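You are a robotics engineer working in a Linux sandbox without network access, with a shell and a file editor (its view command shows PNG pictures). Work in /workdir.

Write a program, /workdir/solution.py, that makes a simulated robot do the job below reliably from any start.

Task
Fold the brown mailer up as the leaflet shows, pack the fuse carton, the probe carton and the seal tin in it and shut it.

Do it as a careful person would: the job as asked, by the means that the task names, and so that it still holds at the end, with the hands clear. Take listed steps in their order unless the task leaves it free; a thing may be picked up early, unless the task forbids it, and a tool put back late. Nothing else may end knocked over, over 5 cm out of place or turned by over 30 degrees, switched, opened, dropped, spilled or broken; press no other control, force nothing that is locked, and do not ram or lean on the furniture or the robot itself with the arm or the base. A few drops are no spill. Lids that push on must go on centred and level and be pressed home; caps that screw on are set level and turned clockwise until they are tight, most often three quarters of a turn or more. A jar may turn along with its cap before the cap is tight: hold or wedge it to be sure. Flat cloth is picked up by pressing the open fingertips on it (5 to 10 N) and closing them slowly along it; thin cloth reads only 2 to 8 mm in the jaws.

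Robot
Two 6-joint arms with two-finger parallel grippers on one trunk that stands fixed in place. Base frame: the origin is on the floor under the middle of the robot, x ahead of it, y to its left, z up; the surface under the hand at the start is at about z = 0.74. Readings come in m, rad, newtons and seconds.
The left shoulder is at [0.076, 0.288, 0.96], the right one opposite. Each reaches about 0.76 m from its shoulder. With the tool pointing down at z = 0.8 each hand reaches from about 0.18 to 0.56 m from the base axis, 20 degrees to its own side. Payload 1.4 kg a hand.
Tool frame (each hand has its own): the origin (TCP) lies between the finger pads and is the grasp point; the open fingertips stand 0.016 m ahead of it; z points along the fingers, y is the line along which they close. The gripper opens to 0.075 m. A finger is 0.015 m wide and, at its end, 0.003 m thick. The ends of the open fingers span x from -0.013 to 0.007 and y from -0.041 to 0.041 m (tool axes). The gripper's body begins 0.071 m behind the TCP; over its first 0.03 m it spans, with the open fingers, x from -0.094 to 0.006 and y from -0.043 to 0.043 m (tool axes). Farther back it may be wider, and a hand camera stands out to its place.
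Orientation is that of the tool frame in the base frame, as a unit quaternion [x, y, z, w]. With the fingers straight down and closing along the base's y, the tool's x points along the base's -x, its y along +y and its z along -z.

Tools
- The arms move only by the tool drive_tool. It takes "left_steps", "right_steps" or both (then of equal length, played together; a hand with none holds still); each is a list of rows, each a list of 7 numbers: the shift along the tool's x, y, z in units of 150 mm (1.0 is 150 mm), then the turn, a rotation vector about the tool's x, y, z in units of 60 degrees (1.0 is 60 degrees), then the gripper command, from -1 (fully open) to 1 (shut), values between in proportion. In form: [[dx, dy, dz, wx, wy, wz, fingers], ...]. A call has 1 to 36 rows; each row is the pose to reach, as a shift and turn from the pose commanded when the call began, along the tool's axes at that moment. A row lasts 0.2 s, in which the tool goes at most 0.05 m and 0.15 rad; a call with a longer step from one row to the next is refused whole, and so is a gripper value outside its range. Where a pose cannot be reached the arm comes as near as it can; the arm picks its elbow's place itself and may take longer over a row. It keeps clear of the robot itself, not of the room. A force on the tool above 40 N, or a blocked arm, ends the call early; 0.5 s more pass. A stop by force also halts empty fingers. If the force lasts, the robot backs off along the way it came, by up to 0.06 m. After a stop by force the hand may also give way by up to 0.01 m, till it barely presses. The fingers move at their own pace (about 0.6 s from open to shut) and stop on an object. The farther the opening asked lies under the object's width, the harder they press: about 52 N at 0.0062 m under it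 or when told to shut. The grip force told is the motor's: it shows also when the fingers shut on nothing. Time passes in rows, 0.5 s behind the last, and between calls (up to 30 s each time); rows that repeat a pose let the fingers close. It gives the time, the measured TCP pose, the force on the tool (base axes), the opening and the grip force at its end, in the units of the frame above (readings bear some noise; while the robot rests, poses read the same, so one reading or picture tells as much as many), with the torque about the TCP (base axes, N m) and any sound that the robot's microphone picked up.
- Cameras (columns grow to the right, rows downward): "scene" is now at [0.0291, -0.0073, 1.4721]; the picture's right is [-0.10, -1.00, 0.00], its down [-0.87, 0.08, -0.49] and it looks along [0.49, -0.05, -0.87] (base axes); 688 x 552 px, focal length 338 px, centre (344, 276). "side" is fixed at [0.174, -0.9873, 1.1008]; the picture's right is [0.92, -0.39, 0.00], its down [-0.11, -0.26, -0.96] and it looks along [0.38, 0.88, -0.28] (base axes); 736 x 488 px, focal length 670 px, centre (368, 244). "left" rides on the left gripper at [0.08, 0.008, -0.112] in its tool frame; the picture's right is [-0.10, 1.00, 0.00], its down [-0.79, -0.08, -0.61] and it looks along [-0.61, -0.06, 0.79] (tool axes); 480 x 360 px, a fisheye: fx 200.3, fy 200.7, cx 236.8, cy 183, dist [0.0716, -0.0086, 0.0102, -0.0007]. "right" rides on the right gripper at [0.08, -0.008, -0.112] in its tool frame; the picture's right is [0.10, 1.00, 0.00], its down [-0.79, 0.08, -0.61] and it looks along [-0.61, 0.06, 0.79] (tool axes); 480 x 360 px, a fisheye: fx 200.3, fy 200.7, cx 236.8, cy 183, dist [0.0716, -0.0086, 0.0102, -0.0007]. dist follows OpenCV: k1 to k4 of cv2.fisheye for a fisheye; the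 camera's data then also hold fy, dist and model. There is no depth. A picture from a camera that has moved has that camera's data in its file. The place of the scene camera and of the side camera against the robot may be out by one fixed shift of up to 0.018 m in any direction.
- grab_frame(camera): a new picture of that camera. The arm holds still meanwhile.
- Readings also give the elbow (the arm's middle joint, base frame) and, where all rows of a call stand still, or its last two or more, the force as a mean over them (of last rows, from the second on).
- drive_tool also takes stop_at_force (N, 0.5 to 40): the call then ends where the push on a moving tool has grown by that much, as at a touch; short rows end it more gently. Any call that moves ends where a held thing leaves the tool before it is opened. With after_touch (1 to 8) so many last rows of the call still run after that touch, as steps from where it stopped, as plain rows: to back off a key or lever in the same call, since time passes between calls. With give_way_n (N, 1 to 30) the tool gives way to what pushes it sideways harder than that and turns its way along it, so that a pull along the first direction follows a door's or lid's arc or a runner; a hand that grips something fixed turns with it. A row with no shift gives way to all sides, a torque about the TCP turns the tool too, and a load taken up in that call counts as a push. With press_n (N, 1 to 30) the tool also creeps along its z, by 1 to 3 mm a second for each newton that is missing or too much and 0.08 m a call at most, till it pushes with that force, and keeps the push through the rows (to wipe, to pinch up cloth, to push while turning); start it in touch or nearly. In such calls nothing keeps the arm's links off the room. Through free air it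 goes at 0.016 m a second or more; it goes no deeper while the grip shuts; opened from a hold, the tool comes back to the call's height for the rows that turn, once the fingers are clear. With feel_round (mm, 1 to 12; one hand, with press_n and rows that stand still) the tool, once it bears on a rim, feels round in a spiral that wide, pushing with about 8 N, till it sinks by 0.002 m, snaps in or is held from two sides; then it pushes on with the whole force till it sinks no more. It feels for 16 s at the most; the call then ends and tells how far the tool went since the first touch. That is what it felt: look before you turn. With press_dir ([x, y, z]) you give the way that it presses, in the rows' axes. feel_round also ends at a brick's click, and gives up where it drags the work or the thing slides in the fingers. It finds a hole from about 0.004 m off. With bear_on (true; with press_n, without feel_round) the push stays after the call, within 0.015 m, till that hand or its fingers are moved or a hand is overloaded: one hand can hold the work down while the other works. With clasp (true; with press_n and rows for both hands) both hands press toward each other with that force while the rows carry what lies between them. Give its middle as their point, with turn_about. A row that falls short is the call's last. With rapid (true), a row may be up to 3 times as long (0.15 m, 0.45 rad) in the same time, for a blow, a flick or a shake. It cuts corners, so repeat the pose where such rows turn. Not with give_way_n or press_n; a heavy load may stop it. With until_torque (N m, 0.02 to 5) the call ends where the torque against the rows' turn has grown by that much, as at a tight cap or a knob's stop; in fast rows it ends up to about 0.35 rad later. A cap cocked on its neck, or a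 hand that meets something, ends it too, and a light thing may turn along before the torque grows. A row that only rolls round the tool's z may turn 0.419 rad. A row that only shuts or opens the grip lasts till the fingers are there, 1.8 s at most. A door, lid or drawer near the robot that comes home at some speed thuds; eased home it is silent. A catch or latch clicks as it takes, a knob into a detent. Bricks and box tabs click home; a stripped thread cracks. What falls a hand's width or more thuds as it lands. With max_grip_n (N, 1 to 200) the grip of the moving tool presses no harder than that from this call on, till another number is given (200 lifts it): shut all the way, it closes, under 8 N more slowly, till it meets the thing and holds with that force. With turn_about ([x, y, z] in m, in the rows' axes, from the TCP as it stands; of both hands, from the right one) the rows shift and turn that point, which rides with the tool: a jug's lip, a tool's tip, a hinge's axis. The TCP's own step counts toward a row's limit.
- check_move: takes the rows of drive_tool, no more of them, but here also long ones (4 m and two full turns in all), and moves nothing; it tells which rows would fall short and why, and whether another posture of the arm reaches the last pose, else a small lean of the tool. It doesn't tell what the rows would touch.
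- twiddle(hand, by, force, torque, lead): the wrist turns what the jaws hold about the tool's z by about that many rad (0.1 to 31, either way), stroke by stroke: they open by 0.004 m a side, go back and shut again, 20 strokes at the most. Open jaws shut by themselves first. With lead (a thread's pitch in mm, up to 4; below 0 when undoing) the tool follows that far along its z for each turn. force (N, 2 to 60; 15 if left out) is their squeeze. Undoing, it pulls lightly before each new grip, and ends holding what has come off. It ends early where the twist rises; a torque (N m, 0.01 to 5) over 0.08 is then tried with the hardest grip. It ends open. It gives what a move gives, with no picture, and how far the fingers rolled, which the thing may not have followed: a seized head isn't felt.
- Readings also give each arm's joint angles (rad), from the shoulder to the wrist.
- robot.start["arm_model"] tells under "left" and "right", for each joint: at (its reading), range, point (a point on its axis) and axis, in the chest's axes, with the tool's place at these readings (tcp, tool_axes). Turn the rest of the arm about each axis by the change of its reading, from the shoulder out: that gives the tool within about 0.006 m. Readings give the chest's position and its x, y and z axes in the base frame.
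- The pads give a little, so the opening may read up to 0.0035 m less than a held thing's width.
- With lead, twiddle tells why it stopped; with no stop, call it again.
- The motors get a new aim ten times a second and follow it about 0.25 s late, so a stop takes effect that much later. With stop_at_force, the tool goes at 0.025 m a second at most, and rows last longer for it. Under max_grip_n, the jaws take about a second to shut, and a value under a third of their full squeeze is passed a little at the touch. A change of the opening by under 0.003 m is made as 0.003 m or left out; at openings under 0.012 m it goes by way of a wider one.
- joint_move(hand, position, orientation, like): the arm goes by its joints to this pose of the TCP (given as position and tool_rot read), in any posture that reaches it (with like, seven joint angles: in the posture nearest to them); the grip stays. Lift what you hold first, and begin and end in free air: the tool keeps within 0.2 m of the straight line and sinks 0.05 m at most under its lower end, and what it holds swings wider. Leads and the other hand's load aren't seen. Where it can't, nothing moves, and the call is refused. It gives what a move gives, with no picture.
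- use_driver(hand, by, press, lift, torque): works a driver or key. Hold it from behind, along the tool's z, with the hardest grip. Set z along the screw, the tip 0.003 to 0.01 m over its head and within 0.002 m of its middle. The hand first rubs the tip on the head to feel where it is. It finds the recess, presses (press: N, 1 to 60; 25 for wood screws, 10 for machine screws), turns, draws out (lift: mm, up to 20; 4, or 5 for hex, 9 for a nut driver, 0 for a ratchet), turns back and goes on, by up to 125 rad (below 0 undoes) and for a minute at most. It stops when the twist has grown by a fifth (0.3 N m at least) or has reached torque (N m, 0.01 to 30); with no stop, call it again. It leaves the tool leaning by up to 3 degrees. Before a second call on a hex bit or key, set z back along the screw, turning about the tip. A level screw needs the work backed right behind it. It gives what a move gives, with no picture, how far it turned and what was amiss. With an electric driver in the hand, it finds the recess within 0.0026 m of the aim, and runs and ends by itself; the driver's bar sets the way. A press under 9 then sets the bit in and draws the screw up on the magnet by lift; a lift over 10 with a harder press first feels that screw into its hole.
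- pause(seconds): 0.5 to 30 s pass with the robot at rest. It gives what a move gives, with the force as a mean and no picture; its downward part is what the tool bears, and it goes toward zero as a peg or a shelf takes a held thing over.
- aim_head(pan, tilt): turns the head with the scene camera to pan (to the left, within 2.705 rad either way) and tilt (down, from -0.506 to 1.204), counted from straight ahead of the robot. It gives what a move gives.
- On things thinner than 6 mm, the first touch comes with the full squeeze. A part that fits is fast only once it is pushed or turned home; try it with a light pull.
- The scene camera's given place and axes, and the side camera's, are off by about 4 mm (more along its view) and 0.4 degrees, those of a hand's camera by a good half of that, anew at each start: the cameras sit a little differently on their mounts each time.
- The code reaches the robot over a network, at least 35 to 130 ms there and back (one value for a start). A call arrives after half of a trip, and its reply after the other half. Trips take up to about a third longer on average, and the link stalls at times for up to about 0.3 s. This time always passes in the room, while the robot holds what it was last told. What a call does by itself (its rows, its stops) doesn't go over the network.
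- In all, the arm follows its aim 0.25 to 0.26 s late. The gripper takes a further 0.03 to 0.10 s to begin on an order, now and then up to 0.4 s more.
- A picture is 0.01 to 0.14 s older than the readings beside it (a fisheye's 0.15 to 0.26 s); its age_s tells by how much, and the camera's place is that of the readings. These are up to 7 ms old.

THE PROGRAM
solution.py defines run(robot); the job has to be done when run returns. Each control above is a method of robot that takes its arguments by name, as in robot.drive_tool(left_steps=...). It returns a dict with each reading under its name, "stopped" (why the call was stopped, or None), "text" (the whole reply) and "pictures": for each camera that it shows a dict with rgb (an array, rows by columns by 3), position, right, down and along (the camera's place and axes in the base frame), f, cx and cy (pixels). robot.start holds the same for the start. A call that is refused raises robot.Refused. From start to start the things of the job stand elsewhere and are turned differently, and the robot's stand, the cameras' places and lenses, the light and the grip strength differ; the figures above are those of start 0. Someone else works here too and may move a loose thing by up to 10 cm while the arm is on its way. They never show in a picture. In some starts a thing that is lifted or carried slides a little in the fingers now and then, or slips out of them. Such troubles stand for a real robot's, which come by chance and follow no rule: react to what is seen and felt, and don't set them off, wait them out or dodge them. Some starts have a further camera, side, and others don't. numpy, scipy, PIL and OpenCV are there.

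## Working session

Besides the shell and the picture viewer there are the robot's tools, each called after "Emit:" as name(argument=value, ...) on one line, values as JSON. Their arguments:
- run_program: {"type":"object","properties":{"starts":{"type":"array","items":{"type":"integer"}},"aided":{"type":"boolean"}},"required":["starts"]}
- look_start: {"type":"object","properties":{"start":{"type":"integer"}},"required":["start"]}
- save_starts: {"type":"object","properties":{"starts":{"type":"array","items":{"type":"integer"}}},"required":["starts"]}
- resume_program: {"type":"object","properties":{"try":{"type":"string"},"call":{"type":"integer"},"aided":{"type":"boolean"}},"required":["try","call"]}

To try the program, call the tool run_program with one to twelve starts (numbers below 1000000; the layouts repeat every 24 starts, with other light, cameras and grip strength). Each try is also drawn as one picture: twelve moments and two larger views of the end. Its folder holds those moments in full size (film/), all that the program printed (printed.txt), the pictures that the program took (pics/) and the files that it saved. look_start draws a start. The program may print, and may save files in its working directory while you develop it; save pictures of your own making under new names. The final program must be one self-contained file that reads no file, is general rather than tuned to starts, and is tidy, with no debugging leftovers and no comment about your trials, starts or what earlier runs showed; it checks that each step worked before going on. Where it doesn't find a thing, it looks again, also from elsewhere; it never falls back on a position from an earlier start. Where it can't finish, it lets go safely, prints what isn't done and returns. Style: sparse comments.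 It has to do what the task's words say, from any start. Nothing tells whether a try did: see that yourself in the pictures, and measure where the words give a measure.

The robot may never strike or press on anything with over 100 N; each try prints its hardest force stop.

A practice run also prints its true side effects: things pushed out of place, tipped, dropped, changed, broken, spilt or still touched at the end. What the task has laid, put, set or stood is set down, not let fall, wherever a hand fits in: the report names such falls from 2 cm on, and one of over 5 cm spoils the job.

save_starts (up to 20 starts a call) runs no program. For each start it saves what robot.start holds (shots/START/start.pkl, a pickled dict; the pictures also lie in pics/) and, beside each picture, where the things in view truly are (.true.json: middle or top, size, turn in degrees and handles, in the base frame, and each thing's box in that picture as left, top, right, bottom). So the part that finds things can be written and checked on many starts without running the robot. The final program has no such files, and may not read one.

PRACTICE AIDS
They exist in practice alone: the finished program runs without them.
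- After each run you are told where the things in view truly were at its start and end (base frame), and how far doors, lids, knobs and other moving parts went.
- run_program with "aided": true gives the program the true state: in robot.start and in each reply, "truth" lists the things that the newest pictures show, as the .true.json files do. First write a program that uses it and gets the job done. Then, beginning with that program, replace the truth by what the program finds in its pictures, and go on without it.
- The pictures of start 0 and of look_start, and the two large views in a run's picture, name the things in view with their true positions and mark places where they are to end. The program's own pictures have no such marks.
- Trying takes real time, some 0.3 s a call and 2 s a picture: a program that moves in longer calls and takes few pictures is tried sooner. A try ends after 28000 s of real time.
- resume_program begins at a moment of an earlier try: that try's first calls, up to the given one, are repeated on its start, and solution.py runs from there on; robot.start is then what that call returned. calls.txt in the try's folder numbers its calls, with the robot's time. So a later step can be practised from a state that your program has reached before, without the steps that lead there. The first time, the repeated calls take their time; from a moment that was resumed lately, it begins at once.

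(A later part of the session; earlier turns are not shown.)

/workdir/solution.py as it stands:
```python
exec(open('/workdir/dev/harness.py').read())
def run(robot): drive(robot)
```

```bash
cd /workdir; cat dev/src/e_motion.py dev/src/g_bench.py
```

```text
STIFFNESS = 1000 * vec(75, 75, 75, 12, 11.5, 10.5)
FRICTION = np.radians([0.15, 0.42, 0.38, 0.33, 0.28, 0.25])
FLEX = np.radians([0.06, 0.06, 0.06, 0.3, 0.3, 0.3]) / 1000
MASSES, USUAL_WEIGHT = vec(1.2, 0.9, 0.45, 0.4, 0.9), vec(0, 9300, 5100, 400, 0, 0)
TIP = vec(-3, 0, 16)
OPEN = 75.0
ROW = 0.2


class Failed(Exception):
    pass


class Moved(Failed):
    """The thing that a hand was making for is no longer where it was."""


class Aim:
    """Where a tool should truly be, its opening, and the force it should exert at a point of it."""

    def __init__(self, T, width, force=(0, 0, 0), point=TIP, torque=(0, 0, 0)):
        self.T, self.width = T, width
        self.force, self.point, self.torque = vec(*force), vec(*point), vec(*torque)

    def but(self, **changes):
        return Aim(**(vars(self) | changes))

    def shifted(self, by):
        return self.but(T=pose(by) @ self.T)

    def spot(self):
        return apply(self.T, self.point)

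    def toward(self, other, t):
        R = blend(self.T, other.T, t)[:3, :3]
        a, b = apply(self.T, other.point), other.spot()
        mixed = {k: (1 - t) * vars(self)[k] + t * vars(other)[k] for k in ("width", "force", "point", "torque")}
        return Aim(pose(a + t * (b - a) - R @ other.point, R), **mixed)


def aim_at(place, R, width, point=TIP, force=(0, 0, 0)):
    return Aim(pose(place - R @ vec(*point), R), width, force, point)


class Arm:
    """One arm, with what separates its readings and commands from where it truly is."""

    def __init__(self, name, start):
        self.name = name
        self.chain = Chain(start["arm_model"][name], start["chest position"])
        self.side = self.chain.side
        self.offset, self.lead = np.zeros(6), np.zeros(6)
        self.read(start)
        self.commanded = self.chain.fk(self.read_q)
        self.aim, self.unsure = Aim(self.T, self.width), False
        self.engaged, self.cargo = False, None
        self.mount = inv(self.commanded) @ Picture(name, start["pictures"][name]).T

    def read(self, reply):
        def value(key):
            return np.array(reply.get(f"{self.name}_mean {key}", reply[f"{self.name}_{key}"]))

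        self.read_q = self.chain.ik(pose(1000 * value("position"), Rotation.from_quat(value("tool_rot")).as_matrix()))
        if self.read_q is None:
            self.read_q = value("joint angles")[Chain.USED]
        self.width, self.squeeze = 1000 * float(value("width")), float(value("gripper_force"))
        self.felt = np.r_[value("force"), 1000 * value("torque")]

    def error(self, q, load):
        T, points, dirs = self.chain.links(q)
        centres = np.vstack([(points[1:3] + points[2:4]) / 2, points[4:], apply(T, (-35, 0, -90))])
        moments = MASSES * (centres - points[:, None]).transpose(2, 0, 1) * np.triu(np.ones((6, 5)), -1)
        weight = 9.81 * (dirs[:, 1] * moments[0].sum(1) - dirs[:, 0] * moments[1].sum(1))
        return self.offset + FLEX * (weight - USUAL_WEIGHT - load)

    def load(self):
        """The joint torques with which the arm pushes on things."""
        q = self.chain.ik(self.commanded)
        return np.zeros(6) if q is None else STIFFNESS * (q - self.lead - self.read_q)

    @property
    def q(self):
        return self.read_q + self.error(self.read_q, self.load())

    @property
    def T(self):
        return self.chain.fk(self.q)

    def spot(self, point=None):
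        return apply(self.T, self.aim.point if point is None else point)

    def push(self):
        """The force that the fingertips exert."""
        J = self.chain.jacobian(self.q, self.aim.point)[1][:3]
        return np.linalg.lstsq(J.T / FRICTION[:, None] / STIFFNESS[:, None], self.load() / FRICTION / STIFFNESS, None)[0]

    def reaches(self, aim):
        q = self.chain.ik(aim.T)
        return q is not None and self.chain.slack(q) > 1

    def shape(self):
        return Shape(self.chain, self.q, self.width)

    def resync(self):
        load = -self.chain.jacobian(self.read_q)[1].T @ self.felt
        self.commanded, self.lead = self.chain.fk(self.read_q + load / STIFFNESS), np.zeros(6)
        self.aim, self.unsure = Aim(self.T, self.aim.width, point=self.aim.point), True

    def commands(self, aims):
        """For each aim, the lead that overcomes the joints' friction and the pose to command."""
        out, lead, before = [], self.lead, self.chain.ik(self.aim.T)
        for aim in aims:
            q = self.chain.ik(aim.T)
            if q is None:
                raise Failed(f"a place is out of the {self.name} arm's reach")
            if before is not None:
                lead = np.clip(lead + 1.5 * (q - before), -FRICTION, FRICTION)
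            load = self.chain.jacobian(q, aim.point)[1].T @ np.r_[aim.force, aim.torque]
            before, q = q, q - self.error(q, load) + load / STIFFNESS + lead
            out.append((aim, lead, self.chain.fk(np.clip(q, self.chain.low + 0.01, self.chain.high - 0.01))))
        return out

    def timed(self, way, speed, spin):
        """The aims from the present one on, the share of the time at which each is due, and the rows needed."""
        aims = [self.aim] + list(way)
        cost = [0.0]
        for a, b in zip(aims, aims[1:]):
            d, turn = gap(a.T, b.T)
            push = np.linalg.norm(a.force - b.force)
            cost.append(cost[-1] + max(d / speed, turn / spin, push / 12, abs(a.width - b.width) / 120, 0.01) / ROW)
        return aims, np.array(cost) / cost[-1], cost[-1]


def along(aims, marks, t):
    i = int(np.clip(np.searchsorted(marks, t) - 1, 0, len(aims) - 2))
    return aims[i].toward(aims[i + 1], (t - marks[i]) / (marks[i + 1] - marks[i]))


def find_path(start, goal, free, low, high):
    """Joint postures from start to goal with free straight ways between them (RRT-Connect)."""
    weight = vec(450, 450, 300, 260, 200, 130)
    rng = np.random.default_rng(0)

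    def advance(a, b):
        n = 1 + int(np.linalg.norm((b - a) * weight) / 14)
        for i in range(1, n + 1):
            if not free(a + (b - a) * i / n):
                return a + (b - a) * max(i - 2, 0) / n, False
        return b, True

    if advance(start, goal)[1]:
        return [start, goal]
    trees = [([start], [None]), ([goal], [None])]

    def grow(tree, q):
        i = int(np.argmin(np.linalg.norm((np.array(tree[0]) - q) * weight, axis=1)))
        end, arrived = advance(tree[0][i], q)
        tree[0].append(end)
        tree[1].append(i)
        return end, arrived

    def branch(tree, i):
        return [] if i is None else branch(tree, tree[1][i]) + [tree[0][i]]

    for k in range(400):
        spread = vec(0.5, 0.35, 0.35, 0.5, 0.5, 0.6) * (0.5 + k / 200)
        q = start + (goal - start) * rng.random() + spread * (rng.standard_normal(6) - vec(0, 0.7, 0.3, 0, 0, 0))
        end, _ = grow(trees[k % 2], np.clip(q, low, high))
        if grow(trees[1 - k % 2], end)[1]:
            break
    else:
        return None
    path = branch(trees[0], len(trees[0][0]) - 1) + branch(trees[1], len(trees[1][0]) - 1)[-2::-1]
    for _ in range(25):
        if len(path) < 3:
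            break
        i, j = np.sort(rng.choice(len(path) - 1, 2, replace=False))
        a, b = (path[k] + (path[k + 1] - path[k]) * rng.random() for k in (i, j))
        if advance(a, b)[1]:
            path = path[:i + 1] + [a, b] + path[j + 1:]
    return path


class Rig:
    """Moves the two arms."""

    def __init__(self, robot):
        self.robot = robot
        self.arms = {name: Arm(name, robot.start) for name in HANDS}
        self.left, self.right = self.arms.values()
        self.clicks, self.recovering = 0, False

    def other(self, arm):
        return self.right if arm is self.left else self.left

    def take(self, reply):
        self.clicks += sum(line.count("click") for line in reply["text"].splitlines() if line.startswith("heard"))
        for arm in self.arms.values():
            arm.read(reply)
        return reply

    def move(self, ways, speed=150.0, spin=36.0, still=1, resume=2, **options):
        """Leads each arm through its aims; tells whether the move ran to its end."""
        timed = {arm: arm.timed(way, speed, spin) for arm, way in ways.items()}
        pace = np.ones(int(np.ceil(max(rows for _, _, rows in timed.values()))))
        times = np.cumsum(np.r_[0.4, pace, 0.4, 0.15] if speed > 60 else pace)
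        plan = {}
        for arm, (aims, marks, _) in timed.items():
            shares = times / times[-1]
            if len(aims) > 2 and len(ways) > 1:
                shares = np.interp(shares, np.linspace(0, 1, len(marks)), marks)
            plan[arm] = arm.commands([along(aims, marks, t) for t in shares])
            plan[arm] += plan[arm][-1:] * still
        return self.play(plan, resume, options)

    def play(self, plan, resume, options):
        """Sends planned commands, and takes them up again where card that left the jaws has ended a call."""
        last, steps = {arm: arm.commanded for arm in plan}, {arm: [] for arm in plan}
        for row in zip(*plan.values()):
            jumps = [gap(last[arm], T) for arm, (_, _, T) in zip(plan, row)]
            n = max(int(max(d / 48, turn / 8.3)) + 1 for d, turn in jumps)
            for arm, (aim, lead, T) in zip(plan, row):
                steps[arm] += [(aim, lead, blend(last[arm], T, (k + 1) / n)) for k in range(n)]
                last[arm] = T
        total = max(map(len, steps.values()))
        for part in np.array_split(np.arange(total), int(np.ceil(total / 36))):
            text = self.drive({arm: [steps[arm][i] for i in part] for arm in plan}, options)
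            if text is None:
                continue
            self.recover(plan)
            slipped = re.search(r"stopped in row (\d+).*held thing", text)
            if not (slipped and resume):
                return False
            first = part[0] + min(max(int(slipped[1]) - 2, 0), len(part) - 1)
            return self.play({arm: own[first:] for arm, own in steps.items()}, resume - 1, options)
        return True

    def drive(self, steps, options):
        """One call of the arms; gives the reply's text if it fell short."""
        rows = {}
        for arm, own in steps.items():
            relative = [(inv(arm.commanded) @ T, aim.width) for aim, _, T in own]
            rows[arm.name + "_steps"] = [
                [*map(float, T[:3, 3] / 150), *map(float, logm(T[:3, :3]) * 3 / np.pi),
                 float(np.clip(1 - 2 * width / OPEN, -1, 1))] for T, width in relative]
            arm.aim, arm.lead, arm.commanded = own[-1]
        reply = self.take(self.robot.drive_tool(**rows, **options))
        return reply["text"] if reply["stopped"] or "out of reach" in reply["text"] else None

    def recover(self, moving):
        """A call that falls short resets both arms' commands, so a hand that was pressing has to press anew."""
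        self.take(self.robot.pause(seconds=0.8))
        for arm in self.arms.values():
            aim = arm.aim
            arm.resync()
            if arm not in moving and np.linalg.norm(aim.force) > 1 and not self.recovering:
                self.recovering = True
                self.move({arm: [aim.shifted((arm.spot() - aim.spot()) * (1, 1, 0))]}, speed=40)
                self.recovering = False

    def settle(self, arm):
        """Makes the robot's commanded pose exactly the one that is kept here, in free air."""
        turn = Rotation.from_matrix(arm.commanded[:3, :3]).as_quat()
        try:
            self.take(self.robot.joint_move(hand=arm.name, position=(arm.commanded[:3, 3] / 1000).tolist(),
                                            orientation=turn.tolist(), like=np.insert(arm.read_q, 2, 0).tolist()))
            arm.unsure = False
        except self.robot.Refused:
            pass

    def route(self, arm, goal, things, margin=15.0):
        """Aims that lead to the goal clear of the furniture, the other arm and the given sets of balls."""
        chain, width = arm.chain, max(arm.width, goal.width)
        groups = things + [self.other(arm).shape().balls() + (0, 0, 0, 15)]

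        def room(q):
            shape = Shape(chain, q, width)
            least = vec(shape.from_furniture(), *map(shape.from_balls, groups))
            if arm.cargo is None:
                return least
            cargo = balls(apply(shape.T, arm.cargo[:, :3]), arm.cargo[0, 3])
            return np.minimum(least, [(cargo[:, 2] - cargo[:, 3]).min() - BENCH] + [apart(cargo, group) for group in groups])

        start, end = chain.ik(arm.aim.T), chain.ik(goal.T)
        if start is None or end is None or chain.slack(end) < 0:
            return None
        ends = [(chain.fk(q), np.minimum(room(q), margin) - 1.5) for q in (start, end)]

        def free(q):
            T = chain.fk(q)
            need = np.minimum(*[least + 0.15 * gap(T, near)[0] for near, least in ends])
            return np.all(room(q) > np.minimum(need, margin))

        low, high = chain.low + 0.06, chain.high - 0.06
        low[[2, 4]], high[4] = (0.55, 0.3), np.pi - 0.3
        path = find_path(start, end, free, low, high)
        if path is None:
            return None
        postures = [a + (b - a) * t for a, b in zip(path, path[1:])
                    for t in np.linspace(0, 1, 2 + int(np.abs(b - a).max() / 0.03))[1:]]
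        widths = np.linspace(arm.aim.width, goal.width, len(postures) + 1)[1:]
        return [Aim(chain.fk(q), w) for q, w in zip(postures[:-1], widths)] + [goal]

    def travel(self, arm, goal, things, margin=15.0):
        for _ in range(3):
            way = self.route(arm, goal, things, margin) or self.route(arm, goal, things, margin / 3)
            if way is None:
                break
            if self.move({arm: way}, speed=220, spin=40):
                if arm.unsure:
                    self.settle(arm)
                return
        raise Failed(f"the {arm.name} arm finds no free way")


def pointing(heading, tilt, camera):
    """Tool axes: fingers leaning from straight down toward heading by tilt, camera toward the given side."""
    return axes(unit(heading) * sind(tilt) - EZ * cosd(tilt), camera)


def fingertip(place, R, toward, width=0.0, force=(0, 0, 0)):
    """The aim that touches a place with the corner of the fingertips that leads toward a direction."""
    local = R.T @ toward
    point = vec(-2.5 + 8.5 * np.tanh(6 * local[0]), (width / 2 + 3) * np.tanh(6 * local[1]), 16)
    return aim_at(place, R, width, point, force)


def between(keys, count):
    spots = np.linspace(0, len(keys) - 1, count)
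    legs = np.minimum(spots.astype(int), max(len(keys) - 2, 0))
    keys = [pose(R=R) for R in list(keys) + [keys[-1]]]
    return [blend(keys[i], keys[i + 1], t - i)[:3, :3] for i, t in zip(legs, spots)]


def swing(start, goal, pivot=(0, 0, 0), turn=None):
    """Poses on the bench from start to goal along which the pivot goes straight."""
    turn = wrap(yaw_of(goal) - yaw_of(start)) if turn is None else turn
    a, b = apply(start, pivot), apply(goal, pivot)
    turns = [rot(EZ, yaw_of(start) + t * turn) for t in np.linspace(0, 1, 13)]
    return [pose(place - R @ vec(*pivot), R) for place, R in zip(np.linspace(a, b, 13), turns)]


def drag(step, panel, spot):
    """The bench's friction per unit of it, as force and torque, on a panel that is pressed at a spot and makes a step."""
    outline = np.array(PANELS[panel][3])
    low, high = outline.min(0), outline.max(0)
    u, v = (spot[:2] - low) / (high - low)
    corners = block(*zip(low, high), [0])
    forces = np.outer((1 - u, u), (1 - v, v)).reshape(4, 1) * [unit(way) for way in apply(step, corners) - corners]
    return np.r_[forces.sum(0)[:2], np.cross(corners, forces)[:, 2].sum()]


def pulls(spots, wrench):
    """The least forces at spots that add up to a force and torque."""
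    levers = np.hstack([[(1, 0), (0, 1), (-y, x)] for x, y, _ in spots])
    return np.linalg.lstsq(levers, wrench, None)[0].reshape(-1, 2)


class Bench:
    """The robot at its bench, with what it knows of the things there."""

    def __init__(self, robot):
        self.robot = robot
        self.rig = Rig(robot)
        self.eyes = Eyes(self.rig)
        self.box, self.items = None, make_items()
        self.stand, self.limits = None, None
        self.standing = balls(block(range(560, 700, 40), range(-700, 0, 40), range(760, 1000, 40)), 30.0)
        self.rng = np.random.default_rng(0)

    @property
    def fixtures(self):
        return np.vstack([self.standing] + [item.balls() for item in self.items if item.T is not None and not item.packed])

    def obstacles(self):
        return [self.fixtures] if self.box is None else [self.fixtures, card_balls(self.box)]

    def around(self, arm, *boxes, touched=()):
        """All that stands up from the bench and is in an arm's way."""
        partner = self.rig.other(arm).shape().balls() + (0, 0, 0, 14)
        return np.vstack([self.fixtures, partner] + [card_balls(box, touched, False) for box in boxes or [self.box]])

    def move(self, arm, *way, speed=60.0, **options):
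        return self.rig.move({arm: way}, speed, **options)

    def travel(self, arm, goal, margin=15.0):
        self.rig.travel(arm, goal, self.obstacles(), margin)

    def approach(self, arm, aim, back):
        """Brings a hand to just before its aim, making sure on the way that the mailer has stayed put."""
        need = min(6, self.room(arm, aim, self.standing) - 2)
        back = next((t * back for t in (1, 0.7, 0.4) if self.room(arm, aim.shifted(t * back), self.standing) > need), 0.2 * back)
        self.free(arm)
        self.travel(arm, aim.but(force=(0, 0, 0)).shifted(back))
        if not self.rig.other(arm).engaged:
            self.confirm(arm)
        arm.engaged = True
        self.move(arm, aim.but(force=(0, 0, 0)).shifted(3 * unit(back)), speed=50)

    def confirm(self, arm, allowed=4.0):
        shift, turn = gap(self.box.T, self.look("scene", arm.name).T)
        if max(shift, 1.6 * turn) > allowed:
            raise Moved("the mailer has moved")

    def withdraw(self, arm, by=None):
        aim = arm.aim.but(force=(0, 0, 0))
        by = -35 * aim.T[:3, 2] if by is None else by
        way = [end for end in (aim.shifted(t * by) for t in (0.3, 0.65, 1)) if arm.reaches(end)]
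        self.move(arm, aim, *way, speed=80, max_grip_n=200)
        arm.engaged = False

    def free(self, arm):
        """Takes a hand off whatever it presses on or holds."""
        if not arm.engaged:
            return
        here = Aim(arm.T, arm.aim.width, point=arm.aim.point)
        if arm.width > here.width + 1.5:
            self.move(arm, here, here.shifted(3 * EZ).but(width=min(arm.width + 26, OPEN)), still=3)
        else:
            self.move(arm, here, speed=80, still=0)
        self.withdraw(arm, (85 if arm.aim.width > here.width else 45) * unit(EZ - here.T[:3, 2]))

    def park(self, *arms):
        arms = arms or sorted(self.rig.arms.values(), key=lambda arm: -arm.T[2, 3])
        for arm in arms:
            self.free(arm)
        for arm in arms:
            aside = Aim(pose((230, arm.side * 520, 1000), axes(-EZ, vec(-1, -arm.side * 0.7, 0))), arm.aim.width)
            if gap(arm.T, aside.T)[0] > 20:
                self.travel(arm, aside)

    def room(self, arm, aim, things):
        """How far an aim keeps from joint limits (a degree counts as 3 mm), furniture and things."""
        q = arm.chain.ik(aim.T)
        if q is None or arm.chain.slack(q) < 0 or apply(aim.T, TIP)[2] < BENCH - 2:
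            return -100.0
        shape = Shape(arm.chain, q, aim.width)
        return min(3 * arm.chain.slack(q), shape.from_furniture(tips=False), shape.from_balls(things))

    def stroke(self, arm, stations, keys, want=13.0, freedom=(1, 1, 1)):
        """Aims through the stations, each a way to place the hand and the things around it then.

        The hand turns through the key axes, which are bent as far as it takes to get room."""
        def aims(bends):
            turned = [R @ expm(np.radians(b)) for R, b in zip(keys, bends)]
            return [place(R) for (place, _), R in zip(stations, between(turned, len(stations)))]

        def score(bends, bar):
            cost, least = 0.12 * np.linalg.norm(bends), want
            for aim, (_, things) in zip(aims(bends), stations):
                least = min(least, self.room(arm, aim, things))
                if least - cost <= bar:
                    break
            return least - cost, least

        rng, bends = np.random.default_rng(1), np.zeros((len(keys), 3))
        best, least = score(bends, -np.inf)
        for size in np.geomspace(20, 3, 200):
            if least >= want:
                break
            trial = bends + size * vec(*freedom) * rng.standard_normal(bends.shape) * (rng.random((len(keys), 1)) < 0.7)
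            result = score(trial, best)
            if result[0] > best:
                (best, least), bends = result, trial
        self.last_room = least, np.linalg.norm(bends)
        if least < -10:
            raise Failed(f"the {arm.name} hand has no room")
        return aims(bends)

    def teaching_view(self, arm):
        """The hand's pose above the blank whose picture tells most about the arm."""
        k = 12 * HANDS.index(arm.name)
        cov = self.eyes.cov[k:k + 12, k:k + 12]
        things = np.vstack([*self.obstacles(), self.rig.other(arm).shape().balls() + (0, 0, 0, 30)])
        rim = np.vstack([apply(F, RIMS[name][1]) for name, F in self.box.frames().items()])
        best = (0, None)
        for _ in range(400):
            place = self.box.at(0, 50, 0) + self.rng.uniform((-150, -200, 70), (120, 200, 170))
            R = pointing(rot(EZ, self.rng.uniform(0, 360)) @ EX, self.rng.uniform(0, 60), self.rng.standard_normal(3))
            aim = Aim(pose(place, R), OPEN)
            sight = apply(inv(aim.T @ arm.mount), rim)
            shown = np.mean((np.abs(sight[:, 0]) < 1.4 * sight[:, 2]) & (np.abs(sight[:, 1] + 0.3 * sight[:, 2]) < 0.8 * sight[:, 2]))
            if shown < 0.55 or arm.side * place[1] < -60 or self.room(arm, aim, things) < 40:
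                continue
            q = arm.chain.ik(aim.T)
            camera = aim.T[:3, :3] @ arm.mount[:3, :3]
            A = np.hstack([arm.chain.jacobian(q, arm.mount[:3, 3])[1], block_diag(camera, camera)])
            A /= vec(1.5, 1.5, 1.5, 0.005, 0.005, 0.005)[:, None]
            gain = np.linalg.slogdet(np.eye(6) + A @ cov @ A.T)[1] * (0.5 + shown)
            best = max(best, (gain, aim), key=lambda pair: pair[0])
        return best[1]

    def calibrate(self, rounds=6):
        for _ in range(rounds):
            names = ["scene"]
            for arm in self.rig.arms.values():
                view = self.teaching_view(arm)
                if view is not None:
                    self.travel(arm, view, 30)
                    names.append(arm.name)
            fitted = self.eyes.learn([self.eyes.picture(name) for name in names], self.box)
            self.box = fitted or self.look()

    def look(self, *names, shift=8.0, loose=None, scan=None, guesses=()):
        """Updates the mailer from new pictures; scan gives ranges for creases, guesses whole sets of angles."""
        self.pics = pics = [self.eyes.picture(name) for name in names or ["scene"]]
        scan = scan or {}
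        loose = {k: 1.5 for k in ("front", "back", "lid", "tuck") if self.box.angles[k] > 5} | dict.fromkeys(scan, 4) | (loose or {})

        def fitted(box, slid, reach):
            for pic in pics:
                self.eyes.place(pic)
            return fit_mailer(pics, box, slid, loose, reach=reach)

        def unlikely(box):
            return mismatch(pics, box) + 0.8 * sum(abs(box.angles[k] - self.box.angles[k]) for k in CREASES)

        def scanned(box):
            box = min([box] + [box.but(angles) for angles in guesses], key=unlikely)
            for crease, (low, high) in scan.items():
                box = min((box.but({crease: a}) for a in np.arange(low, high + 1, 3.0)), key=unlikely)
            return box

        def tried(box, slid, reach):
            box = fitted(scanned(fitted(box, slid, reach)), shift, (7, 5, 3, 3, 2))
            box.mismatch, box.sight = unlikely(box), pics[0].match
            return box

        found = [tried(scanned(self.box), shift, (10, 7, 5))]
        if found[0].match < 0.9:
            found += [tried(box, 25, (28, 20, 14, 10, 7, 5)) for box in (self.box, found[0])]
        if max(box.match for box in found) < 0.8:
            found.append(tried(relocate(pics[0], self.box), 25, (14, 10, 7, 5)))
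        if max(box.sight for box in found) < 0.7 and self.box.angles["back"] < 20:
            found += [tried(self.box.but(T=blank.T), 25, (14, 10, 7, 5)) for blank in [find_blank(pics[:1])] if blank]
        best = min(found, key=lambda box: box.mismatch)
        if best.sight < 0.3:
            raise Failed("the mailer does not look as it should")
        self.box = best
        return best

    def dragging(self, arm, places, lean, camera):
        """Aims for a fingertip that goes through places, pointing away from its arm's foot."""
        outward = [unit((place - arm.chain.points[0]) * (1, 1, 0)) for place in places]
        return [fingertip(place, pointing(out, lean, rot(EZ, camera) @ -out), -EZ) for place, out in zip(places, outward)]

    def holds_for(self, boxes, arms):
        """For each arm a panel, a spot on it and a stance, such that the fingertips need little friction to slide the mailer."""
        samples = [boxes[i] for i in np.linspace(0, len(boxes) - 1, 4).round().astype(int)]
        standing = [np.vstack([self.fixtures, card_balls(box, lying=False)]) for box in samples]
        spots = [(name, p) for name, p in PRESS_SPOTS if all(abs(self.box.angles[k]) < 3 for k in lineage(name))
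                 and min(box.at(*p)[0] for box in samples) > self.limits[0][0] + 25]
        drags = np.array([[drag(inv(a.T) @ b.T, *spot) for a, b in (boxes[:2], boxes[-2:])] for spot in spots])

        @cache
        def stance(arm, i):
            for lean, camera in self.rng.permutation([(a, b) for a in (20, 35, 50) for b in (-80, 0, 80)]):
                aims = self.dragging(arm, [box.at(*spots[i][1]) for box in samples], lean, camera)
                if all(self.room(arm, aim, things) > 20 and arm.reaches(aim.shifted(40 * EZ)) for aim, things in zip(aims, standing)):
                    return lean, camera, [Shape(arm.chain, arm.chain.ik(aim.T), 0) for aim in aims]
            return None

        def cost(choice):
            places = [spots[i][1] for i in choice]
            need = max(np.linalg.norm(pulls(places, wrench), axis=1).max() for wrench in drags[list(choice)].sum(0))
            return need + np.linalg.norm(np.mean(places, axis=0)) / 3000 - min(np.linalg.norm(places[0] - places[-1]), 300) / 2000

        for worst, choice in sorted((cost(choice), choice) for choice in permutations(range(len(spots)), len(arms)))[:2500]:
            if worst > 1.3 or not all(stance(arm, i) for arm, i in zip(arms, choice)):
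                continue
            found = [stance(arm, i) for arm, i in zip(arms, choice)]
            if len(arms) == 1 or all(a.from_balls(b.balls(1)) > 35 for a, b in zip(found[0][2], found[1][2])):
                self.note(f"slide cost {worst:.2f} {[(spots[i][0], *map(int, spots[i][1][:2]), *map(int, own[:2])) for i, own in zip(choice, found)]}")
                return [(*spots[i], *own[:2]) for i, own in zip(choice, found)]
        return None

    def slide(self, poses, arms):
        """Takes the mailer through poses under pressed fingertips, if there are places on it that suit them."""
        boxes = [self.box.but(T=T) for T in poses]
        holds = self.holds_for(boxes, arms)
        if holds is None:
            return False
        steps = [inv(a) @ b for a, b in zip(poses, poses[1:])]
        forces = [pulls([hold[1] for hold in holds], sum(drag(step, *hold[:2]) for hold in holds)) for step in steps[:1] + steps]
        ways = {}
        self.park(*[arm for arm in self.rig.arms.values() if arm not in arms[:1]])
        for k, (arm, (_, spot, lean, camera)) in enumerate(zip(arms, holds)):
            aims = self.dragging(arm, [box.at(*spot) for box in boxes], lean, camera)
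            ways[arm] = [aim.but(force=8 * box.dir(*0.45 * pull[k], -1)) for aim, box, pull in zip(aims, boxes, forces)]
            self.approach(arm, aims[0], 30 * EZ)
        self.rig.move({arm: [way[0].but(force=-8 * EZ)] for arm, way in ways.items()}, speed=30)
        self.rig.move(ways, speed=70)
        for arm in arms:
            self.note("slid", arm)
        self.rig.move({arm: [arm.aim.shifted((arm.aim.spot() - arm.spot() + arm.aim.force) * (1, 1, 0))] for arm in arms}, speed=40)
        self.box = boxes[-1]
        ends = {arm: arm.aim.shifted((arm.spot() - arm.aim.spot()) * (1, 1, 0)).but(force=(0, 0, 0)) for arm in arms}
        self.rig.move({arm: [end, end.shifted(40 * EZ)] for arm, end in ends.items()}, speed=80)
        for arm in arms:
            arm.engaged = False
        return True
```

```bash
cd /workdir; cat dev/src/k_pack.py; cat dev/harness.py
```

```text
GRIP = 10.0


def grasp(T, width, lean, slide, skew=0.0, tilt=0.0):
    """The aim for jaws across an item at the pose T, with the fingers leaning along its x."""
    R = T[:3, :3] @ rot(EZ, skew) @ rot(EX, tilt) @ pointing(EX, lean, -EX)
    return aim_at(apply(T, (slide, 0, 2.5 + 8.5 * sind(lean) + width / 2 * abs(sind(tilt)))), R, width)


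class Packer(Closer):
    """The ways of finding and moving the things that go into the mailer."""

    def find(self, items, *names, reach=np.inf):
        """Updates items from new pictures, looking no farther than reach from where they were."""
        pics = [self.eyes.picture(name) for name in names or ["scene"]]
        frames = self.box.frames()
        walls = [apply(frames[k], [(*p, 0) for p in PANELS[k][3]]) for k in ("front", "outer+", "outer-") if self.box.angles[k] > 60]
        for pic in pics:
            pic.hide([stand_piece(self.stand)] + walls, 1)
        for item in items:
            old, item.T, item.packed = item.T, find_item(pics, item, self.limits, reach), False
            if item.T is None:
                continue
            if old is not None and abs(wrap(yaw_of(item.T) - yaw_of(old))) > 90:
                item.T = item.T @ pose(R=rot(EZ, 180))
            x, y, _ = apply(inv(self.box.T), item.corners()).T
            if walls and abs(x.mean()) < FLOOR_X and abs(y.mean()) < FLOOR_Y:
                item.T[2, 3] += 2 * HALF
                item.packed = np.abs(x).max() < 82 and -53 < y.min() and y.max() < 66
        self.note("found")
        return all(item.T is not None for item in items)

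    def seek(self, item):
        """Finds an item anew, if need be with the hands' cameras from several places."""
        if self.find([item], reach=130):
            return
        self.park()
        if self.find([item]):
            return
        for x, y in ((330, 60), (330, 380), (420, 250)):
            for arm in self.rig.arms.values():
                self.travel(arm, Aim(pose((x, arm.side * y, BENCH + 290), pointing(EX, 25, -EX)), OPEN))
                seen = self.find([item], arm.name)
                self.park(arm)
                if seen:
                    return
        raise Failed(f"the {item.name} is nowhere to be seen")

    def choose_grasp(self, arm, item, goals):
        """A grasp that has room where the item lies and along one of the goals, each a list of its poses."""
        start, item.T = item.T, None
        things = self.around(arm)
        item.T, width = start, item.size[1]
        options = list(product(range(0, 360, 20) if item.round else (0, 180), (22, 12, 32, 2, 42), (24, 12),
                               [0] if item.round else (0, -10, 10, -22), (0, -14, 14, -26, 26), (0, -12, 12)))

        def cost(option):
            _, lean, spare, slide, skew, tilt = option
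            return 0.05 * abs(lean - 20) - 0.15 * spare + 0.1 * abs(slide) + 0.25 * abs(skew) + 0.35 * abs(tilt)

        for need in (9, 4, 0):
            ends = {}
            for heading, lean, spare, slide, skew, tilt in sorted(options, key=cost):
                turned = pose(R=rot(EZ, heading))
                opening = min(width / cosd(skew) + spare + 0.6 * abs(skew), OPEN)
                aim = grasp(start @ turned, opening, lean, slide, skew, tilt)
                if any(self.room(arm, aim.shifted(height * EZ), things) < need for height in (0, 35)):
                    continue
                if (lean, slide) not in ends:
                    ways = ([grasp(T, width + 7, lean, slide) for T in goal] for goal in goals)
                    ends[lean, slide] = next((way for way in ways if all(self.room(arm, end, things) >= need - 6 for end in way)), None)
                if ends[lean, slide]:
                    return aim, ends[lean, slide]
        return None

    def pick(self, arm, item, aim):
        planned = item.T
        self.travel(arm, aim.shifted(35 * EZ))
        if not self.find([item], "scene", arm.name, reach=150):
            raise Moved(f"the {item.name} is gone")
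        if item.round:
            item.T[:3, :3] = planned[:3, :3]
        shift, turn = gap(planned, item.T)
        if shift > 15 or turn > 15:
            raise Moved(f"the {item.name} has moved")
        aim = aim.but(T=item.T @ inv(planned) @ aim.T)
        arm.engaged = True
        self.move(arm, aim.shifted(25 * EZ), aim.shifted(2 * EZ), speed=40, still=2)
        for depth in (1.5, 5, 8):
            if arm.spot()[2] - arm.aim.spot()[2] > 2.2:
                break
            self.move(arm, aim.shifted(-depth * EZ), speed=20, still=2)
        self.note("down", arm)
        aim = aim.shifted((arm.spot() - aim.spot()) * EZ + 2.5 * EZ)
        self.move(arm, aim, still=0)
        self.grip(arm, GRIP)
        self.note("gripped", arm)
        arm.cargo = balls(apply(inv(aim.T), item.balls()[:, :3]), item.size[2] / 2)
        item.T, item.packed = None, False
        self.check_hold(arm, item)
        self.move(arm, arm.aim.shifted(35 * EZ), resume=0)

    def check_hold(self, arm, item):
        if not -7 < arm.width - item.size[1] < 4:
            raise Failed(f"the {item.name} is not in the jaws")

    def shift_item(self, arm, item, goals, by_way_of=None):
        """Picks an item up and sets it down along one of the goals; tells whether a grasp was found for that."""
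        chosen = self.choose_grasp(arm, item, goals)
        if chosen is None:
            return False
        aim, way = chosen
        held = [end.but(width=0.0) for end in way]
        try:
            self.pick(arm, item, aim)
            if by_way_of is not None:
                low = held[0].shifted(by_way_of - held[0].spot())
                if self.room(arm, low, self.around(arm)) > 25:
                    self.travel(arm, low)
            self.check_hold(arm, item)
            self.travel(arm, held[0])
            self.check_hold(arm, item)
            if by_way_of is not None:
                self.confirm(arm, 7.0)
            self.move(arm, *held[1:], held[-1].shifted(-5 * EZ), speed=50, still=2, resume=0)
            self.note("set down", arm)
            self.move(arm, arm.aim.but(width=way[-1].width), still=4)
            item.T = flat_pose(*way[-1].spot()[:2], 0)
            self.move(arm, way[-1].shifted(25 * EZ), way[0].shifted((way[-1].spot() - way[1].spot()) * (1, 1, 0)), max_grip_n=200)
            arm.engaged = False
        except Failed:
            self.put_back(arm, item)
            raise
        finally:
            arm.cargo = None
        return True

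    def put_back(self, arm, item):
        """Sets down whatever a hand may still hold, at a free place on the bench."""
        if arm.cargo is not None and arm.width > 8:
            hand = arm.aim.but(force=(0, 0, 0))
            above = hand.shifted(self.parking(arm, item)[0][0][:3, 3] + 5 * EZ - hand.spot())
            self.travel(arm, above)
            self.move(arm, above.shifted(-38 * EZ), speed=40, resume=0)
        self.free(arm)

    def parking(self, arm, item, zone=None):
        """Goals for an item on its own side of the bench, clear of the other things and of a zone."""
        (near, _), (right, left) = self.limits
        others = np.vstack([self.standing, card_balls(self.box)] + [o.balls() for o in self.items if o is not item and o.T is not None])
        found = []
        for x, y in product(np.arange(near + 70, near + 330, 20), arm.side * np.arange(330, 660, 20)):
            outward = yaw_of(pose(R=axes(EZ, vec(x, y, 0) - arm.chain.points[0])))
            for turn in (0, -40, 40):
                T = flat_pose(x, y, outward + turn)
                corners = item.corners(T)
                if corners[:, 1].min() < right + 25 or corners[:, 1].max() > left - 25 or apart(item.balls(T), others) < 40:
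                    continue
                if zone is None or (corners[:, :2] @ zone[:, :2].T + zone[:, 2]).max(1).min() > 10:
                    found.append((np.hypot(x - 330, abs(y) - 400) + 0.3 * abs(turn), [pose(35 * EZ) @ T, T]))
        if not found:
            raise Failed(f"there is no free place for the {item.name}")
        return [goal for _, goal in sorted(found, key=lambda pair: pair[0])[:60]]

    def draw_near(self, arm, item):
        """Drags an item under a fingertip to where the arm can grasp it: toward its foot, or away if it lies too near."""
        start, inward = item.T, (arm.chain.points[0] - item.T[:3, 3]) * (1, 1, 0)
        inward = unit(inward) * np.sign(np.linalg.norm(inward) - 300)
        item.T = None
        things = self.around(arm)
        item.T = start
        places = [apply(start, (0, 0, item.size[2])) + t * inward for t in np.linspace(8, 108, 5)]
        ways = [self.dragging(arm, places, lean, camera) for lean in (35, 45, 55, 62, 0, -20) for camera in (0, -90, 90)]
        way = max(ways, key=lambda way: min(10, *[self.room(arm, aim, things) for aim in way + [way[0].shifted(20 * EZ)]]))
        self.travel(arm, way[0].shifted(20 * EZ))
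        arm.engaged = True
        self.move(arm, way[0], way[0].but(force=-3 * EZ), *[aim.but(force=1.2 * inward - 3 * EZ) for aim in way], speed=40)
        self.free(arm)

    def hand_for(self, item):
        return self.rig.left if item.T[1, 3] > (60 if item.round else -60) else self.rig.right

    def set_aside(self, item, zone=None):
        arm = self.hand_for(item)
        self.park(self.rig.other(arm))
        if not self.shift_item(arm, item, self.parking(arm, item, zone)):
            self.draw_near(arm, item)

    def pack(self, item, lowered_at, ends_at):
        """Lowers an item into the tray where there is room and slides it up to its place.

        The tin is taken across the tray and goes in tilted, which keeps the wrist off the upright lid."""
        arm, height = self.hand_for(item), 2 * HALF
        heading, y, tilt = (180, 20, 18) if item.round else (90, 4, 0)
        self.find([other for other in self.items if other.packed], reach=130)
        for other in self.items:
            if other.packed and apart(other.balls(), item.balls(self.box.T @ flat_pose(lowered_at, y, 90, height))) < -4:
                lowered_at = ends_at = apply(inv(self.box.T), other.T[:3, 3])[0]
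                height += other.size[2]
        height += item.size[1] / 2 * sind(tilt)
        gliding = height + (2 if item.round else 6)
        way = ((lowered_at, y - 12 - 0.7 * tilt, 95), (lowered_at, y - tilt / 3, height + 26), (lowered_at, y, gliding),
               (ends_at, y, gliding), (ends_at, y, height))
        goal = [self.box.T @ pose(place, rot(EX, tilt) @ rot(EZ, heading)) for place in way]
        self.park(self.rig.other(arm))
        if not self.shift_item(arm, item, [goal], self.box.at(-arm.side * 220, -15, 40)):
            self.set_aside(item)
# development harness: exec'd by solution.py during experiments
import builtins
exec(open('/workdir/dev/env.py').read())
_out=open('out.txt','w')
def log(*a): builtins.print(*a,file=_out,flush=True)
class Proxy:
    def __init__(s,robot,n=0): s._r=robot; s.start=robot.start; s.n=n; s.Refused=robot.Refused; s.rec=[]; s.truth=robot.start.get('truth'); s.t=robot.start.get('time_s',0)
    def __getattr__(s,k):
        f=getattr(s._r,k)
        def call(**a):
            r=f(**a); s.n+=1; s.t=r.get('time_s',s.t)
            if r.get('truth'): s.truth=r['truth']
            s.rec.append((s.n,k,a,r))
            if k in('drive_tool','pause','joint_move'):
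                for l in r['text'].split('\n'):
                    if not any(w in l for w in('_position','_rot','_force:','_torque','_width','_joint','_elbow','chest','head pan','time_s','joints allow','mean force','mean torque','stops so far')): log(f'   ![{s.n}]',l[:220])
            return r
        return call
    def save(s): pickle.dump((s.start,s.rec),open('log.pkl','wb'))
import signal,threading
def watchdog(seconds):
    def bark():
        import faulthandler
        log('WATCHDOG'); faulthandler.dump_traceback(file=_out); os._exit(3)
    t=threading.Timer(seconds,bark); t.daemon=True; t.start()
watchdog(float(os.environ.get('DOG',6000)))
def checkpoint(job,name,**extra):
    r=job.robot; job.robot=job.rig.robot=None; pics=job.__dict__.pop('pics',None)
    pickle.dump((r.n,dump_state(job),extra),open(f'cp_{name}.pkl','wb')); job.robot=job.rig.robot=r; job.pics=pics; log(f'== checkpoint {name} call {r.n} t={r.t:.0f}')
def dump_state(o):
    if type(o).__name__ in('Bench','Folder','Job','Rig','Eyes','Arm','Aim','Mailer','Chain','Item'): return ('OBJ',type(o).__name__,{k:dump_state(v) for k,v in vars(o).items() if k not in('rig','left','right','reply') or type(o).__name__ in('Bench','Folder','Job')})
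    if isinstance(o,dict): return {k:dump_state(v) for k,v in o.items()}
    if isinstance(o,list): return [dump_state(v) for v in o]
    return o
def load_state(o):
    if isinstance(o,tuple) and len(o)==3 and isinstance(o[0],str) and o[0]=='OBJ':
        c=globals().get('Job',Folder) if o[1] in('Bench','Folder','Job') else globals()[o[1]];x=c.__new__(c);x.__dict__.update({k:load_state(v) for k,v in o[2].items()});return x
    if isinstance(o,dict): return {k:load_state(v) for k,v in o.items()}
    if isinstance(o,list): return [load_state(v) for v in o]
    return o
def restore(robot,path):
    n,state,extra=pickle.load(open('/workdir/runs/'+path+'.pkl','rb'));job=load_state(state)
    job.robot=job.rig.robot=Proxy(robot,n);job.eyes.rig=job.rig;job.rig.left,job.rig.right=job.rig.arms.values();job.extra=extra;job.rig.__dict__.setdefault('clicks',0);job.rig.recovering=False;[a.__dict__.setdefault('unsure',False) for a in job.rig.arms.values()];return job
def tell(job,tag='',cam='scene',grab=True):
    if grab: job.robot.grab_frame(camera=cam)
    T={t['name']:t for t in job.robot.truth};b=T.get('brown mailer',{})
    log(f'[{job.robot.n}]',tag,'box',[round(1000*v) for v in b.get('centre',[])],b.get('yaw'),b.get('tilt'),' '.join(f"{SHORT[k[13:]]}={t['now']:.0f}" for k,t in T.items() if 'now' in t and abs(t['now'])>.6))
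    return {SHORT[k[13:]]:t['now'] for k,t in T.items() if 'now' in t}
def say(job,arm,tag=''):
    B=inv(job.box.T);R=B[:3,:3]
    log(f'[{job.robot.n}]',tag,arm.name[0],'at',apply(B,arm.spot()),'off',R@(arm.spot()-arm.aim.spot()),'push',R@arm.push(),'felt',-R@arm.felt[:3],'w %.1f'%arm.width)
def _note(job,tag,arm=None,cam=None):
    if arm: say(job,arm,tag)
    if not arm and tag!='found': log(f'[{job.robot.n}] -- {tag}')
    if not job.robot.truth: return
    if tag=='found':
        T={t['name']:t for t in job.robot.truth}
        log(f'[{job.robot.n}] found',' | '.join(f"{i.name[:4]} "+('None' if i.T is None else f"{i.T[:2,3]} {yaw_of(i.T):.0f}{' IN'+str(apply(inv(job.box.T),i.T[:3,3])) if i.packed else ''}")+(f" ({[round(1000*v) for v in T[i.name]['centre']]} {T[i.name].get('yaw')} {T[i.name].get('tilt')})" if i.name in T else '') for i in job.items))
    elif arm and not os.environ.get('QUICK'): tell(job,tag,cam or arm.name)
Folder.note=_note
print=log
def drive(robot,first=0,last=99,cp=None,prepare=None):
    import traceback
    job=restore(robot,cp) if cp else Job(Proxy(robot));t0=time.time()
    if prepare: prepare(job)
    try:
        for i,(name,f) in enumerate(job.stages()):
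            if first<=i<=last:
                f();checkpoint(job,str(i+1));log('== DONE',i,name,f'real {time.time()-t0:.0f}')
                if i==0: log('stand',job.stand[:2,3],yaw_of(job.stand),'limits',np.array(job.limits).ravel(),'doubt',[round(job.eyes.doubt(a,a.chain.ik(pose((400,0,760),axes(-EZ,-EX)))),1) for a in job.rig.arms.values()])
    except Exception as e:
        log('== FAILED',name,repr(e)); log(''.join(traceback.format_tb(e.__traceback__)[-1 if isinstance(e,Failed) else -4:]))
        try: job.robot.grab_frame(camera='side' if 'side' in job.robot.start['pictures'] else 'scene'); job.park()
        except Exception as e: log('park',repr(e))
    return job
_stroke=Bench.stroke
def stance_of(job,R,mirror=1):
    z,x=job.box.T[:3,:3].T@R[:,2],job.box.T[:3,:3].T@R[:,0];c=x-z*x[2]/z[2]
    return tuple(int(round(v)) for v in(np.degrees(np.arctan2(z[1],mirror*z[0])),np.degrees(np.arccos(-z[2])),np.degrees(np.arctan2(c[1],mirror*c[0]))))
def _logged_stroke(job,arm,stations,keys,*a,**k):
    try: return _stroke(job,arm,stations,keys,*a,**k)
    finally:
        if job.last_room[0]<4 or job.last_room[1]>25:
            log('   stroke',arm.name,'room %.0f bend %.0f'%job.last_room,[stance_of(job,R) for R in keys])
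            if os.environ.get('SEARCH'): search(job,arm,stations,keys)
def search(job,arm,stations,keys):
    rng=np.random.default_rng(0);idx=np.linspace(0,len(stations)-1,len(keys)).round().astype(int);found=[]
    def rooms(ks): return [job.room(arm,p(R),th) for (p,th),R in zip(stations,between(ks,len(stations)))]
    log('      nominal',np.array(rooms(keys)))
    for i,R0 in zip(idx,keys):
        c=[]
        for _ in range(1500):
            R=job.axes(1,(rng.uniform(-180,180),75*rng.random()**.7,rng.uniform(-180,180)))[0];r=job.room(arm,stations[i][0](R),stations[i][1])
            c.append((min(r,16)-.03*gap(pose(R=R),pose(R=R0))[1],round(r),stance_of(job,R)))
        log('      key',i,[x[1:] for x in sorted(c,reverse=True)[:4]])
Bench.stroke=_logged_stroke
def compare(job,tag=''):
    T={t['name']:t for t in job.robot.truth or []};tr={SHORT[k[13:]]:t['now'] for k,t in T.items() if 'now' in t};b=job.box
    log(f'[{job.robot.n}] fit {tag} m={b.match:.2f} s={b.sight:.2f} n={sum(b.seen.values()):.0f}',b.T[:3,3],'%.1f'%yaw_of(b.T),'| true',[round(1000*v) for v in T.get('brown mailer',{}).get('centre',[])],T.get('brown mailer',{}).get('yaw'),' '.join(f'{k}={b.angles[k]:.0f}~{b.doubt[k]:.0f}({tr.get(k,np.nan):.0f})' for k in b.doubt if b.doubt[k]>1.5 or abs(b.angles[k]-tr.get(k,b.angles[k]))>3 or k in job.asked))
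    for p in job.pics: cv2.imwrite(f'fit_{job.robot.n}_{p.name}.jpg',overlay(p,b,2)[...,::-1],[cv2.IMWRITE_JPEG_QUALITY,88])
_look=Bench.look
def _logged_look(job,*a,**k):
    b=_look(job,*a,**k);job.asked=list(k.get('scan') or [])+list(k.get('loose') or [])
    compare(job)
    return b
Bench.look=_logged_look

_travel=Rig.travel
def _logged_travel(rig,arm,goal,things,margin=15.):
    try: return _travel(rig,arm,goal,things,margin)
    except Failed:
        for tag,aim in(('from',arm.aim),('to',goal)):
            q=arm.chain.ik(aim.T)
            if q is None: log('   travel',tag,'no ik',aim.T[:3,3]); continue
            S=Shape(arm.chain,q,aim.width);log('   travel',tag,aim.T[:3,3],np.degrees(q).round(),'slack %.0f furn %.0f things %.0f partner %.0f'%(arm.chain.slack(q),S.from_furniture(),S.from_balls(np.vstack(things)),S.from_balls(rig.other(arm).shape().balls())))
        raise
Rig.travel=_logged_travel
```

```bash
cd /workdir; python3 dev/sec.py 052_start8 'lift the right side' 36; echo; python3 dev/sec.py 052_start20 'lift the right side' 30; cat dev/sec.py
```

```text
[382] -- lift the right side
[384] fit m=0.99 s=1.00 n=390 [441.2 2.4 739.9] -88.8 | true [434, 3, 741] -89.0 outer+=50~1(48) inner+=13~2(4)
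[389] fit m=0.99 s=1.00 n=359 [441.8 2.8 739.9] -89.0 | true [435, 2, 741] -89.0 
[391] on ears l at [-103 -5 78] off [1 2 6] push [0 0 -8] w 72.6 | box [435, 2, 742] -89.0 t0 o/t/i 48/11/4 ears .,. f/b 65,75
[393] ears held l at [-104 2 65] off [1 4 6] push [1 0 -14] w 23.4 | box [435, 2, 741] -89.0 t0 o/t/i ./11/4 ears .,. f/b 85,86
 stroke right room 13 bend 37 [(162, 59, -90), (150, 52, -90), (119, 37, -90)]
[397] top loaded r at [86 -15 80] off [1 -7 -7] push [-5 0 -6] w 0.0 | box [435, 2, 741] -89.0 t0 o/t/i 90/41/11 ears 92,92 f/b .,.
[399] top broken r at [69 -23 40] off [-7 -15 -19] push [2 -2 -1] w 0.0 | box [435, 2, 741] -89.0 t0 o/t/i 90/98/44 ears 90,90 f/b 86,.
[403] fit m=0.99 s=1.00 n=295 [443.4 1.3 739.9] -88.7 | true [435, 2, 741] -89.0 outer+=51~1(51) top+=52~1(54) inner+=23~2(22)
[406] half r at [47 -8 62] off [1 -0 2 ] push [-1 1 -4] w 67.0 | box [435, 2, 741] -89.0 t0 o/t/i 84/74/33 ears 114,89 f/b .,.
[408] more r at [69 -7 32] off [-2 0 3] push [-0 0 -2] w 29.8 | box [436, 2, 741] -89.0 t0 o/t/i 90/99/52 ears 90,90 f/b 89,.
[410] rolled r at [80 -5 38] off [-10 2 7] push [1 0 0] w 18.2 | box [437, 3, 744] -89.0 t2 o/t/i 90/84/81 ears 90,90 f/b 89,.
[413] astride r at [87 -22 73] off [-3 0 1] push [1 -0 0] w 27.4 | box [438, 3, 741] -88.0 t0 o/t/i 89/95/68 ears 90,90 f/b .,88
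[415] shut r at [93 -20 74 ] off [-2 1 2 ] push [0 -0 -4] w 8.5 | box [439, 5, 741] -88.0 t0 o/t/i 90/72/108 ears 90,90 f/b .,88
[417] pressed r at [96 -21 70] off [0 0 -1] push [0 -1 -26 ] w 8.3 | box [439, 5, 741] -88.0 t0 o/t/i 90/73/107 ears 90,90 f/b .,88
[419] eased r at [93 -20 73] off [-2 2 1] push [0 -1 -7] w 8.3 | box [439, 5, 741] -88.0 t0 o/t/i 90/73/107 ears 90,90 f/b .,88
 ![421] heard: click, click
[421] shut r at [94 -21 69] off [-1 0 -2] push [0 -0 -10] w 8.5 | box [439, 4, 741] -88.0 t0 o/t/i 90/89/92 ears 90,90 f/b .,88
[423] pressed r at [96 -23 66] off [1 -1 -5] push [0 -1 -23] w 8.5 | box [439, 4, 741] -88.0 t0 o/t/i 90/89/92 ears 90,90 f/b .,88
[425] eased r at [94 -22 68] off [-0 -0 -3] push [0 -1 -3] w 8.5 | box [439, 4, 741] -88.0 t0 o/t/i 90/89/92 ears 90,90 f/b .,88
[428] -- roll the right side in
[433] fit m=1.00 s=1.00 n=224 [446.7 2.7 739.9] -87.7 | true [439, 4, 741] -88.0 

[333] -- lift the right side
[335] fit m=0.99 s=1.00 n=393 [441.1 2. 740. ] -89.0 | true [446, 2, 741] -89.0 outer+=50~0(48) inner+=14~1(5)
[340] fit m=0.99 s=1.00 n=357 [441.5 3.4 740. ] -89.3 | true [446, 2, 741] -89.0 
[342] on ears l at [-103 -6 74] off [0 1 2] push [0 0 -8] w 75.0 | box [446, 2, 742] -89.0 t0 o/t/i 48/10/5 ears .,. f/b 65,74
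[344] ears held l at [-103 0 62] off [0 2 4] push [1 0 -13] w 24.1 | box [446, 2, 741] -89.0 t0 o/t/i ./10/5 ears .,. f/b 83,82
[348] top loaded r at [86 -12 82] off [1 -4 -5] push [-5 0 -5] w 0.0 | box [446, 2, 741] -89.0 t0 o/t/i 92/29/12 ears 111,106 f/b .,.
[350] top broken r at [78 -8 72] off [0 -0 12] push [-5 6 -18] w 0.0 | box [446, 2, 741] -89.0 t0 o/t/i 92/77/15 ears 113,106 f/b .,.
[354] fit m=0.98 s=0.96 n=420 [442.2 1.4 740. ] -89.0 | true [446, 2, 741] -89.0 front=91~1(84) outer+=51~0(52) top+=51~1(42) inner+=-1~2(5)
[357] half r at [48 -10 77] off [3 -2 -4] push [-1 0 -2] w 74.8 | box [446, 2, 741] -89.0 t0 o/t/i 89/72/14 ears 89,91 f/b .,.
[359] more r at [64 -6 35] off [-1 1 3] push [-0 0 -3] w 32.8 | box [446, 2, 741] -89.0 t0 o/t/i 89/77/73 ears 89,90 f/b 84,.
 ![361] stopped in row 4 (right hand): the held thing left the tool; the commanded pose is now the measured one
[364] rolled r at [84 -5 33] off [-6 2 3] push [0 0 -0] w 12.9 | box [446, 4, 742] -89.0 t0 o/t/i 90/69/108 ears 90,90 f/b 83,.
[367] astride r at [85 -20 75] off [-5 1 3] push [1 0 -1] w 26.9 | box [447, 4, 741] -88.0 t0 o/t/i 89/66/97 ears 89,89 f/b .,84
[369] shut r at [91 -20 72 ] off [-4 1 0 ] push [0 0 -4] w 8.4 | box [447, 5, 741] -88.0 t0 o/t/i 90/68/112 ears 90,90 f/b .,84
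[371] pressed r at [91 -22 69] off [-4 -0 -2] push [0 0 -25] w 8.4 | box [447, 5, 741] -88.0 t0 o/t/i 90/69/112 ears 90,90 f/b .,84
[373] eased r at [91 -21 72] off [-4 1 0] push [0 0 -6] w 8.4 | box [447, 5, 741] -88.0 t0 o/t/i 90/69/111 ears 90,90 f/b .,84
[375] shut r at [90 -20 72] off [-5 1 0] push [0 0 -12] w 8.4 | box [447, 6, 741] -88.0 t0 o/t/i 90/70/110 ears 90,90 f/b .,84
[377] pressed r at [91 -22 70] off [-4 -0 -1] push [0 0 -25] w 8.4
# sec.py RUN 'from regex' NLINES : compact log excerpt (right side angles or left)
import sys,re
L=open(f'/workdir/runs/{sys.argv[1]}/out.txt').read().split('\n');i=next(k for k,l in enumerate(L) if re.search(sys.argv[2],l));keep=sys.argv[4] if len(sys.argv)>4 else '+'
out=[]
for l in L[i:i+int(sys.argv[3])]:
    if 'stroke' in l and 'bend 0 ' in l: continue
    m=re.match(r'\[(\d+)\] (.*?) box (\[.*?\]) (\S+) (\S+) (.*)',l)
    if m:
        a=dict(x.split('=') for x in m[6].split());g=lambda k:a.get(k,'.')
        s=f" | box {m[3]} {m[4]} t{m[5]} o/t/i {g('outer'+keep)}/{g('top'+keep)}/{g('inner'+keep)} ears {g('front_ear'+keep)},{g('back_ear'+keep)} f/b {g('front')},{g('back')}"
        out[-1]+=s;continue
    l=re.sub(r'felt \[.*?\] ','',l);l=re.sub(r'(-?\d+)\.\d*(?=[ \]])',r'\1',l) if ' at [' in l else l;l=re.sub(r'\[ +','[',re.sub(' +',' ',l))
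    out.append(l[:210])
print('\n'.join(out))
```

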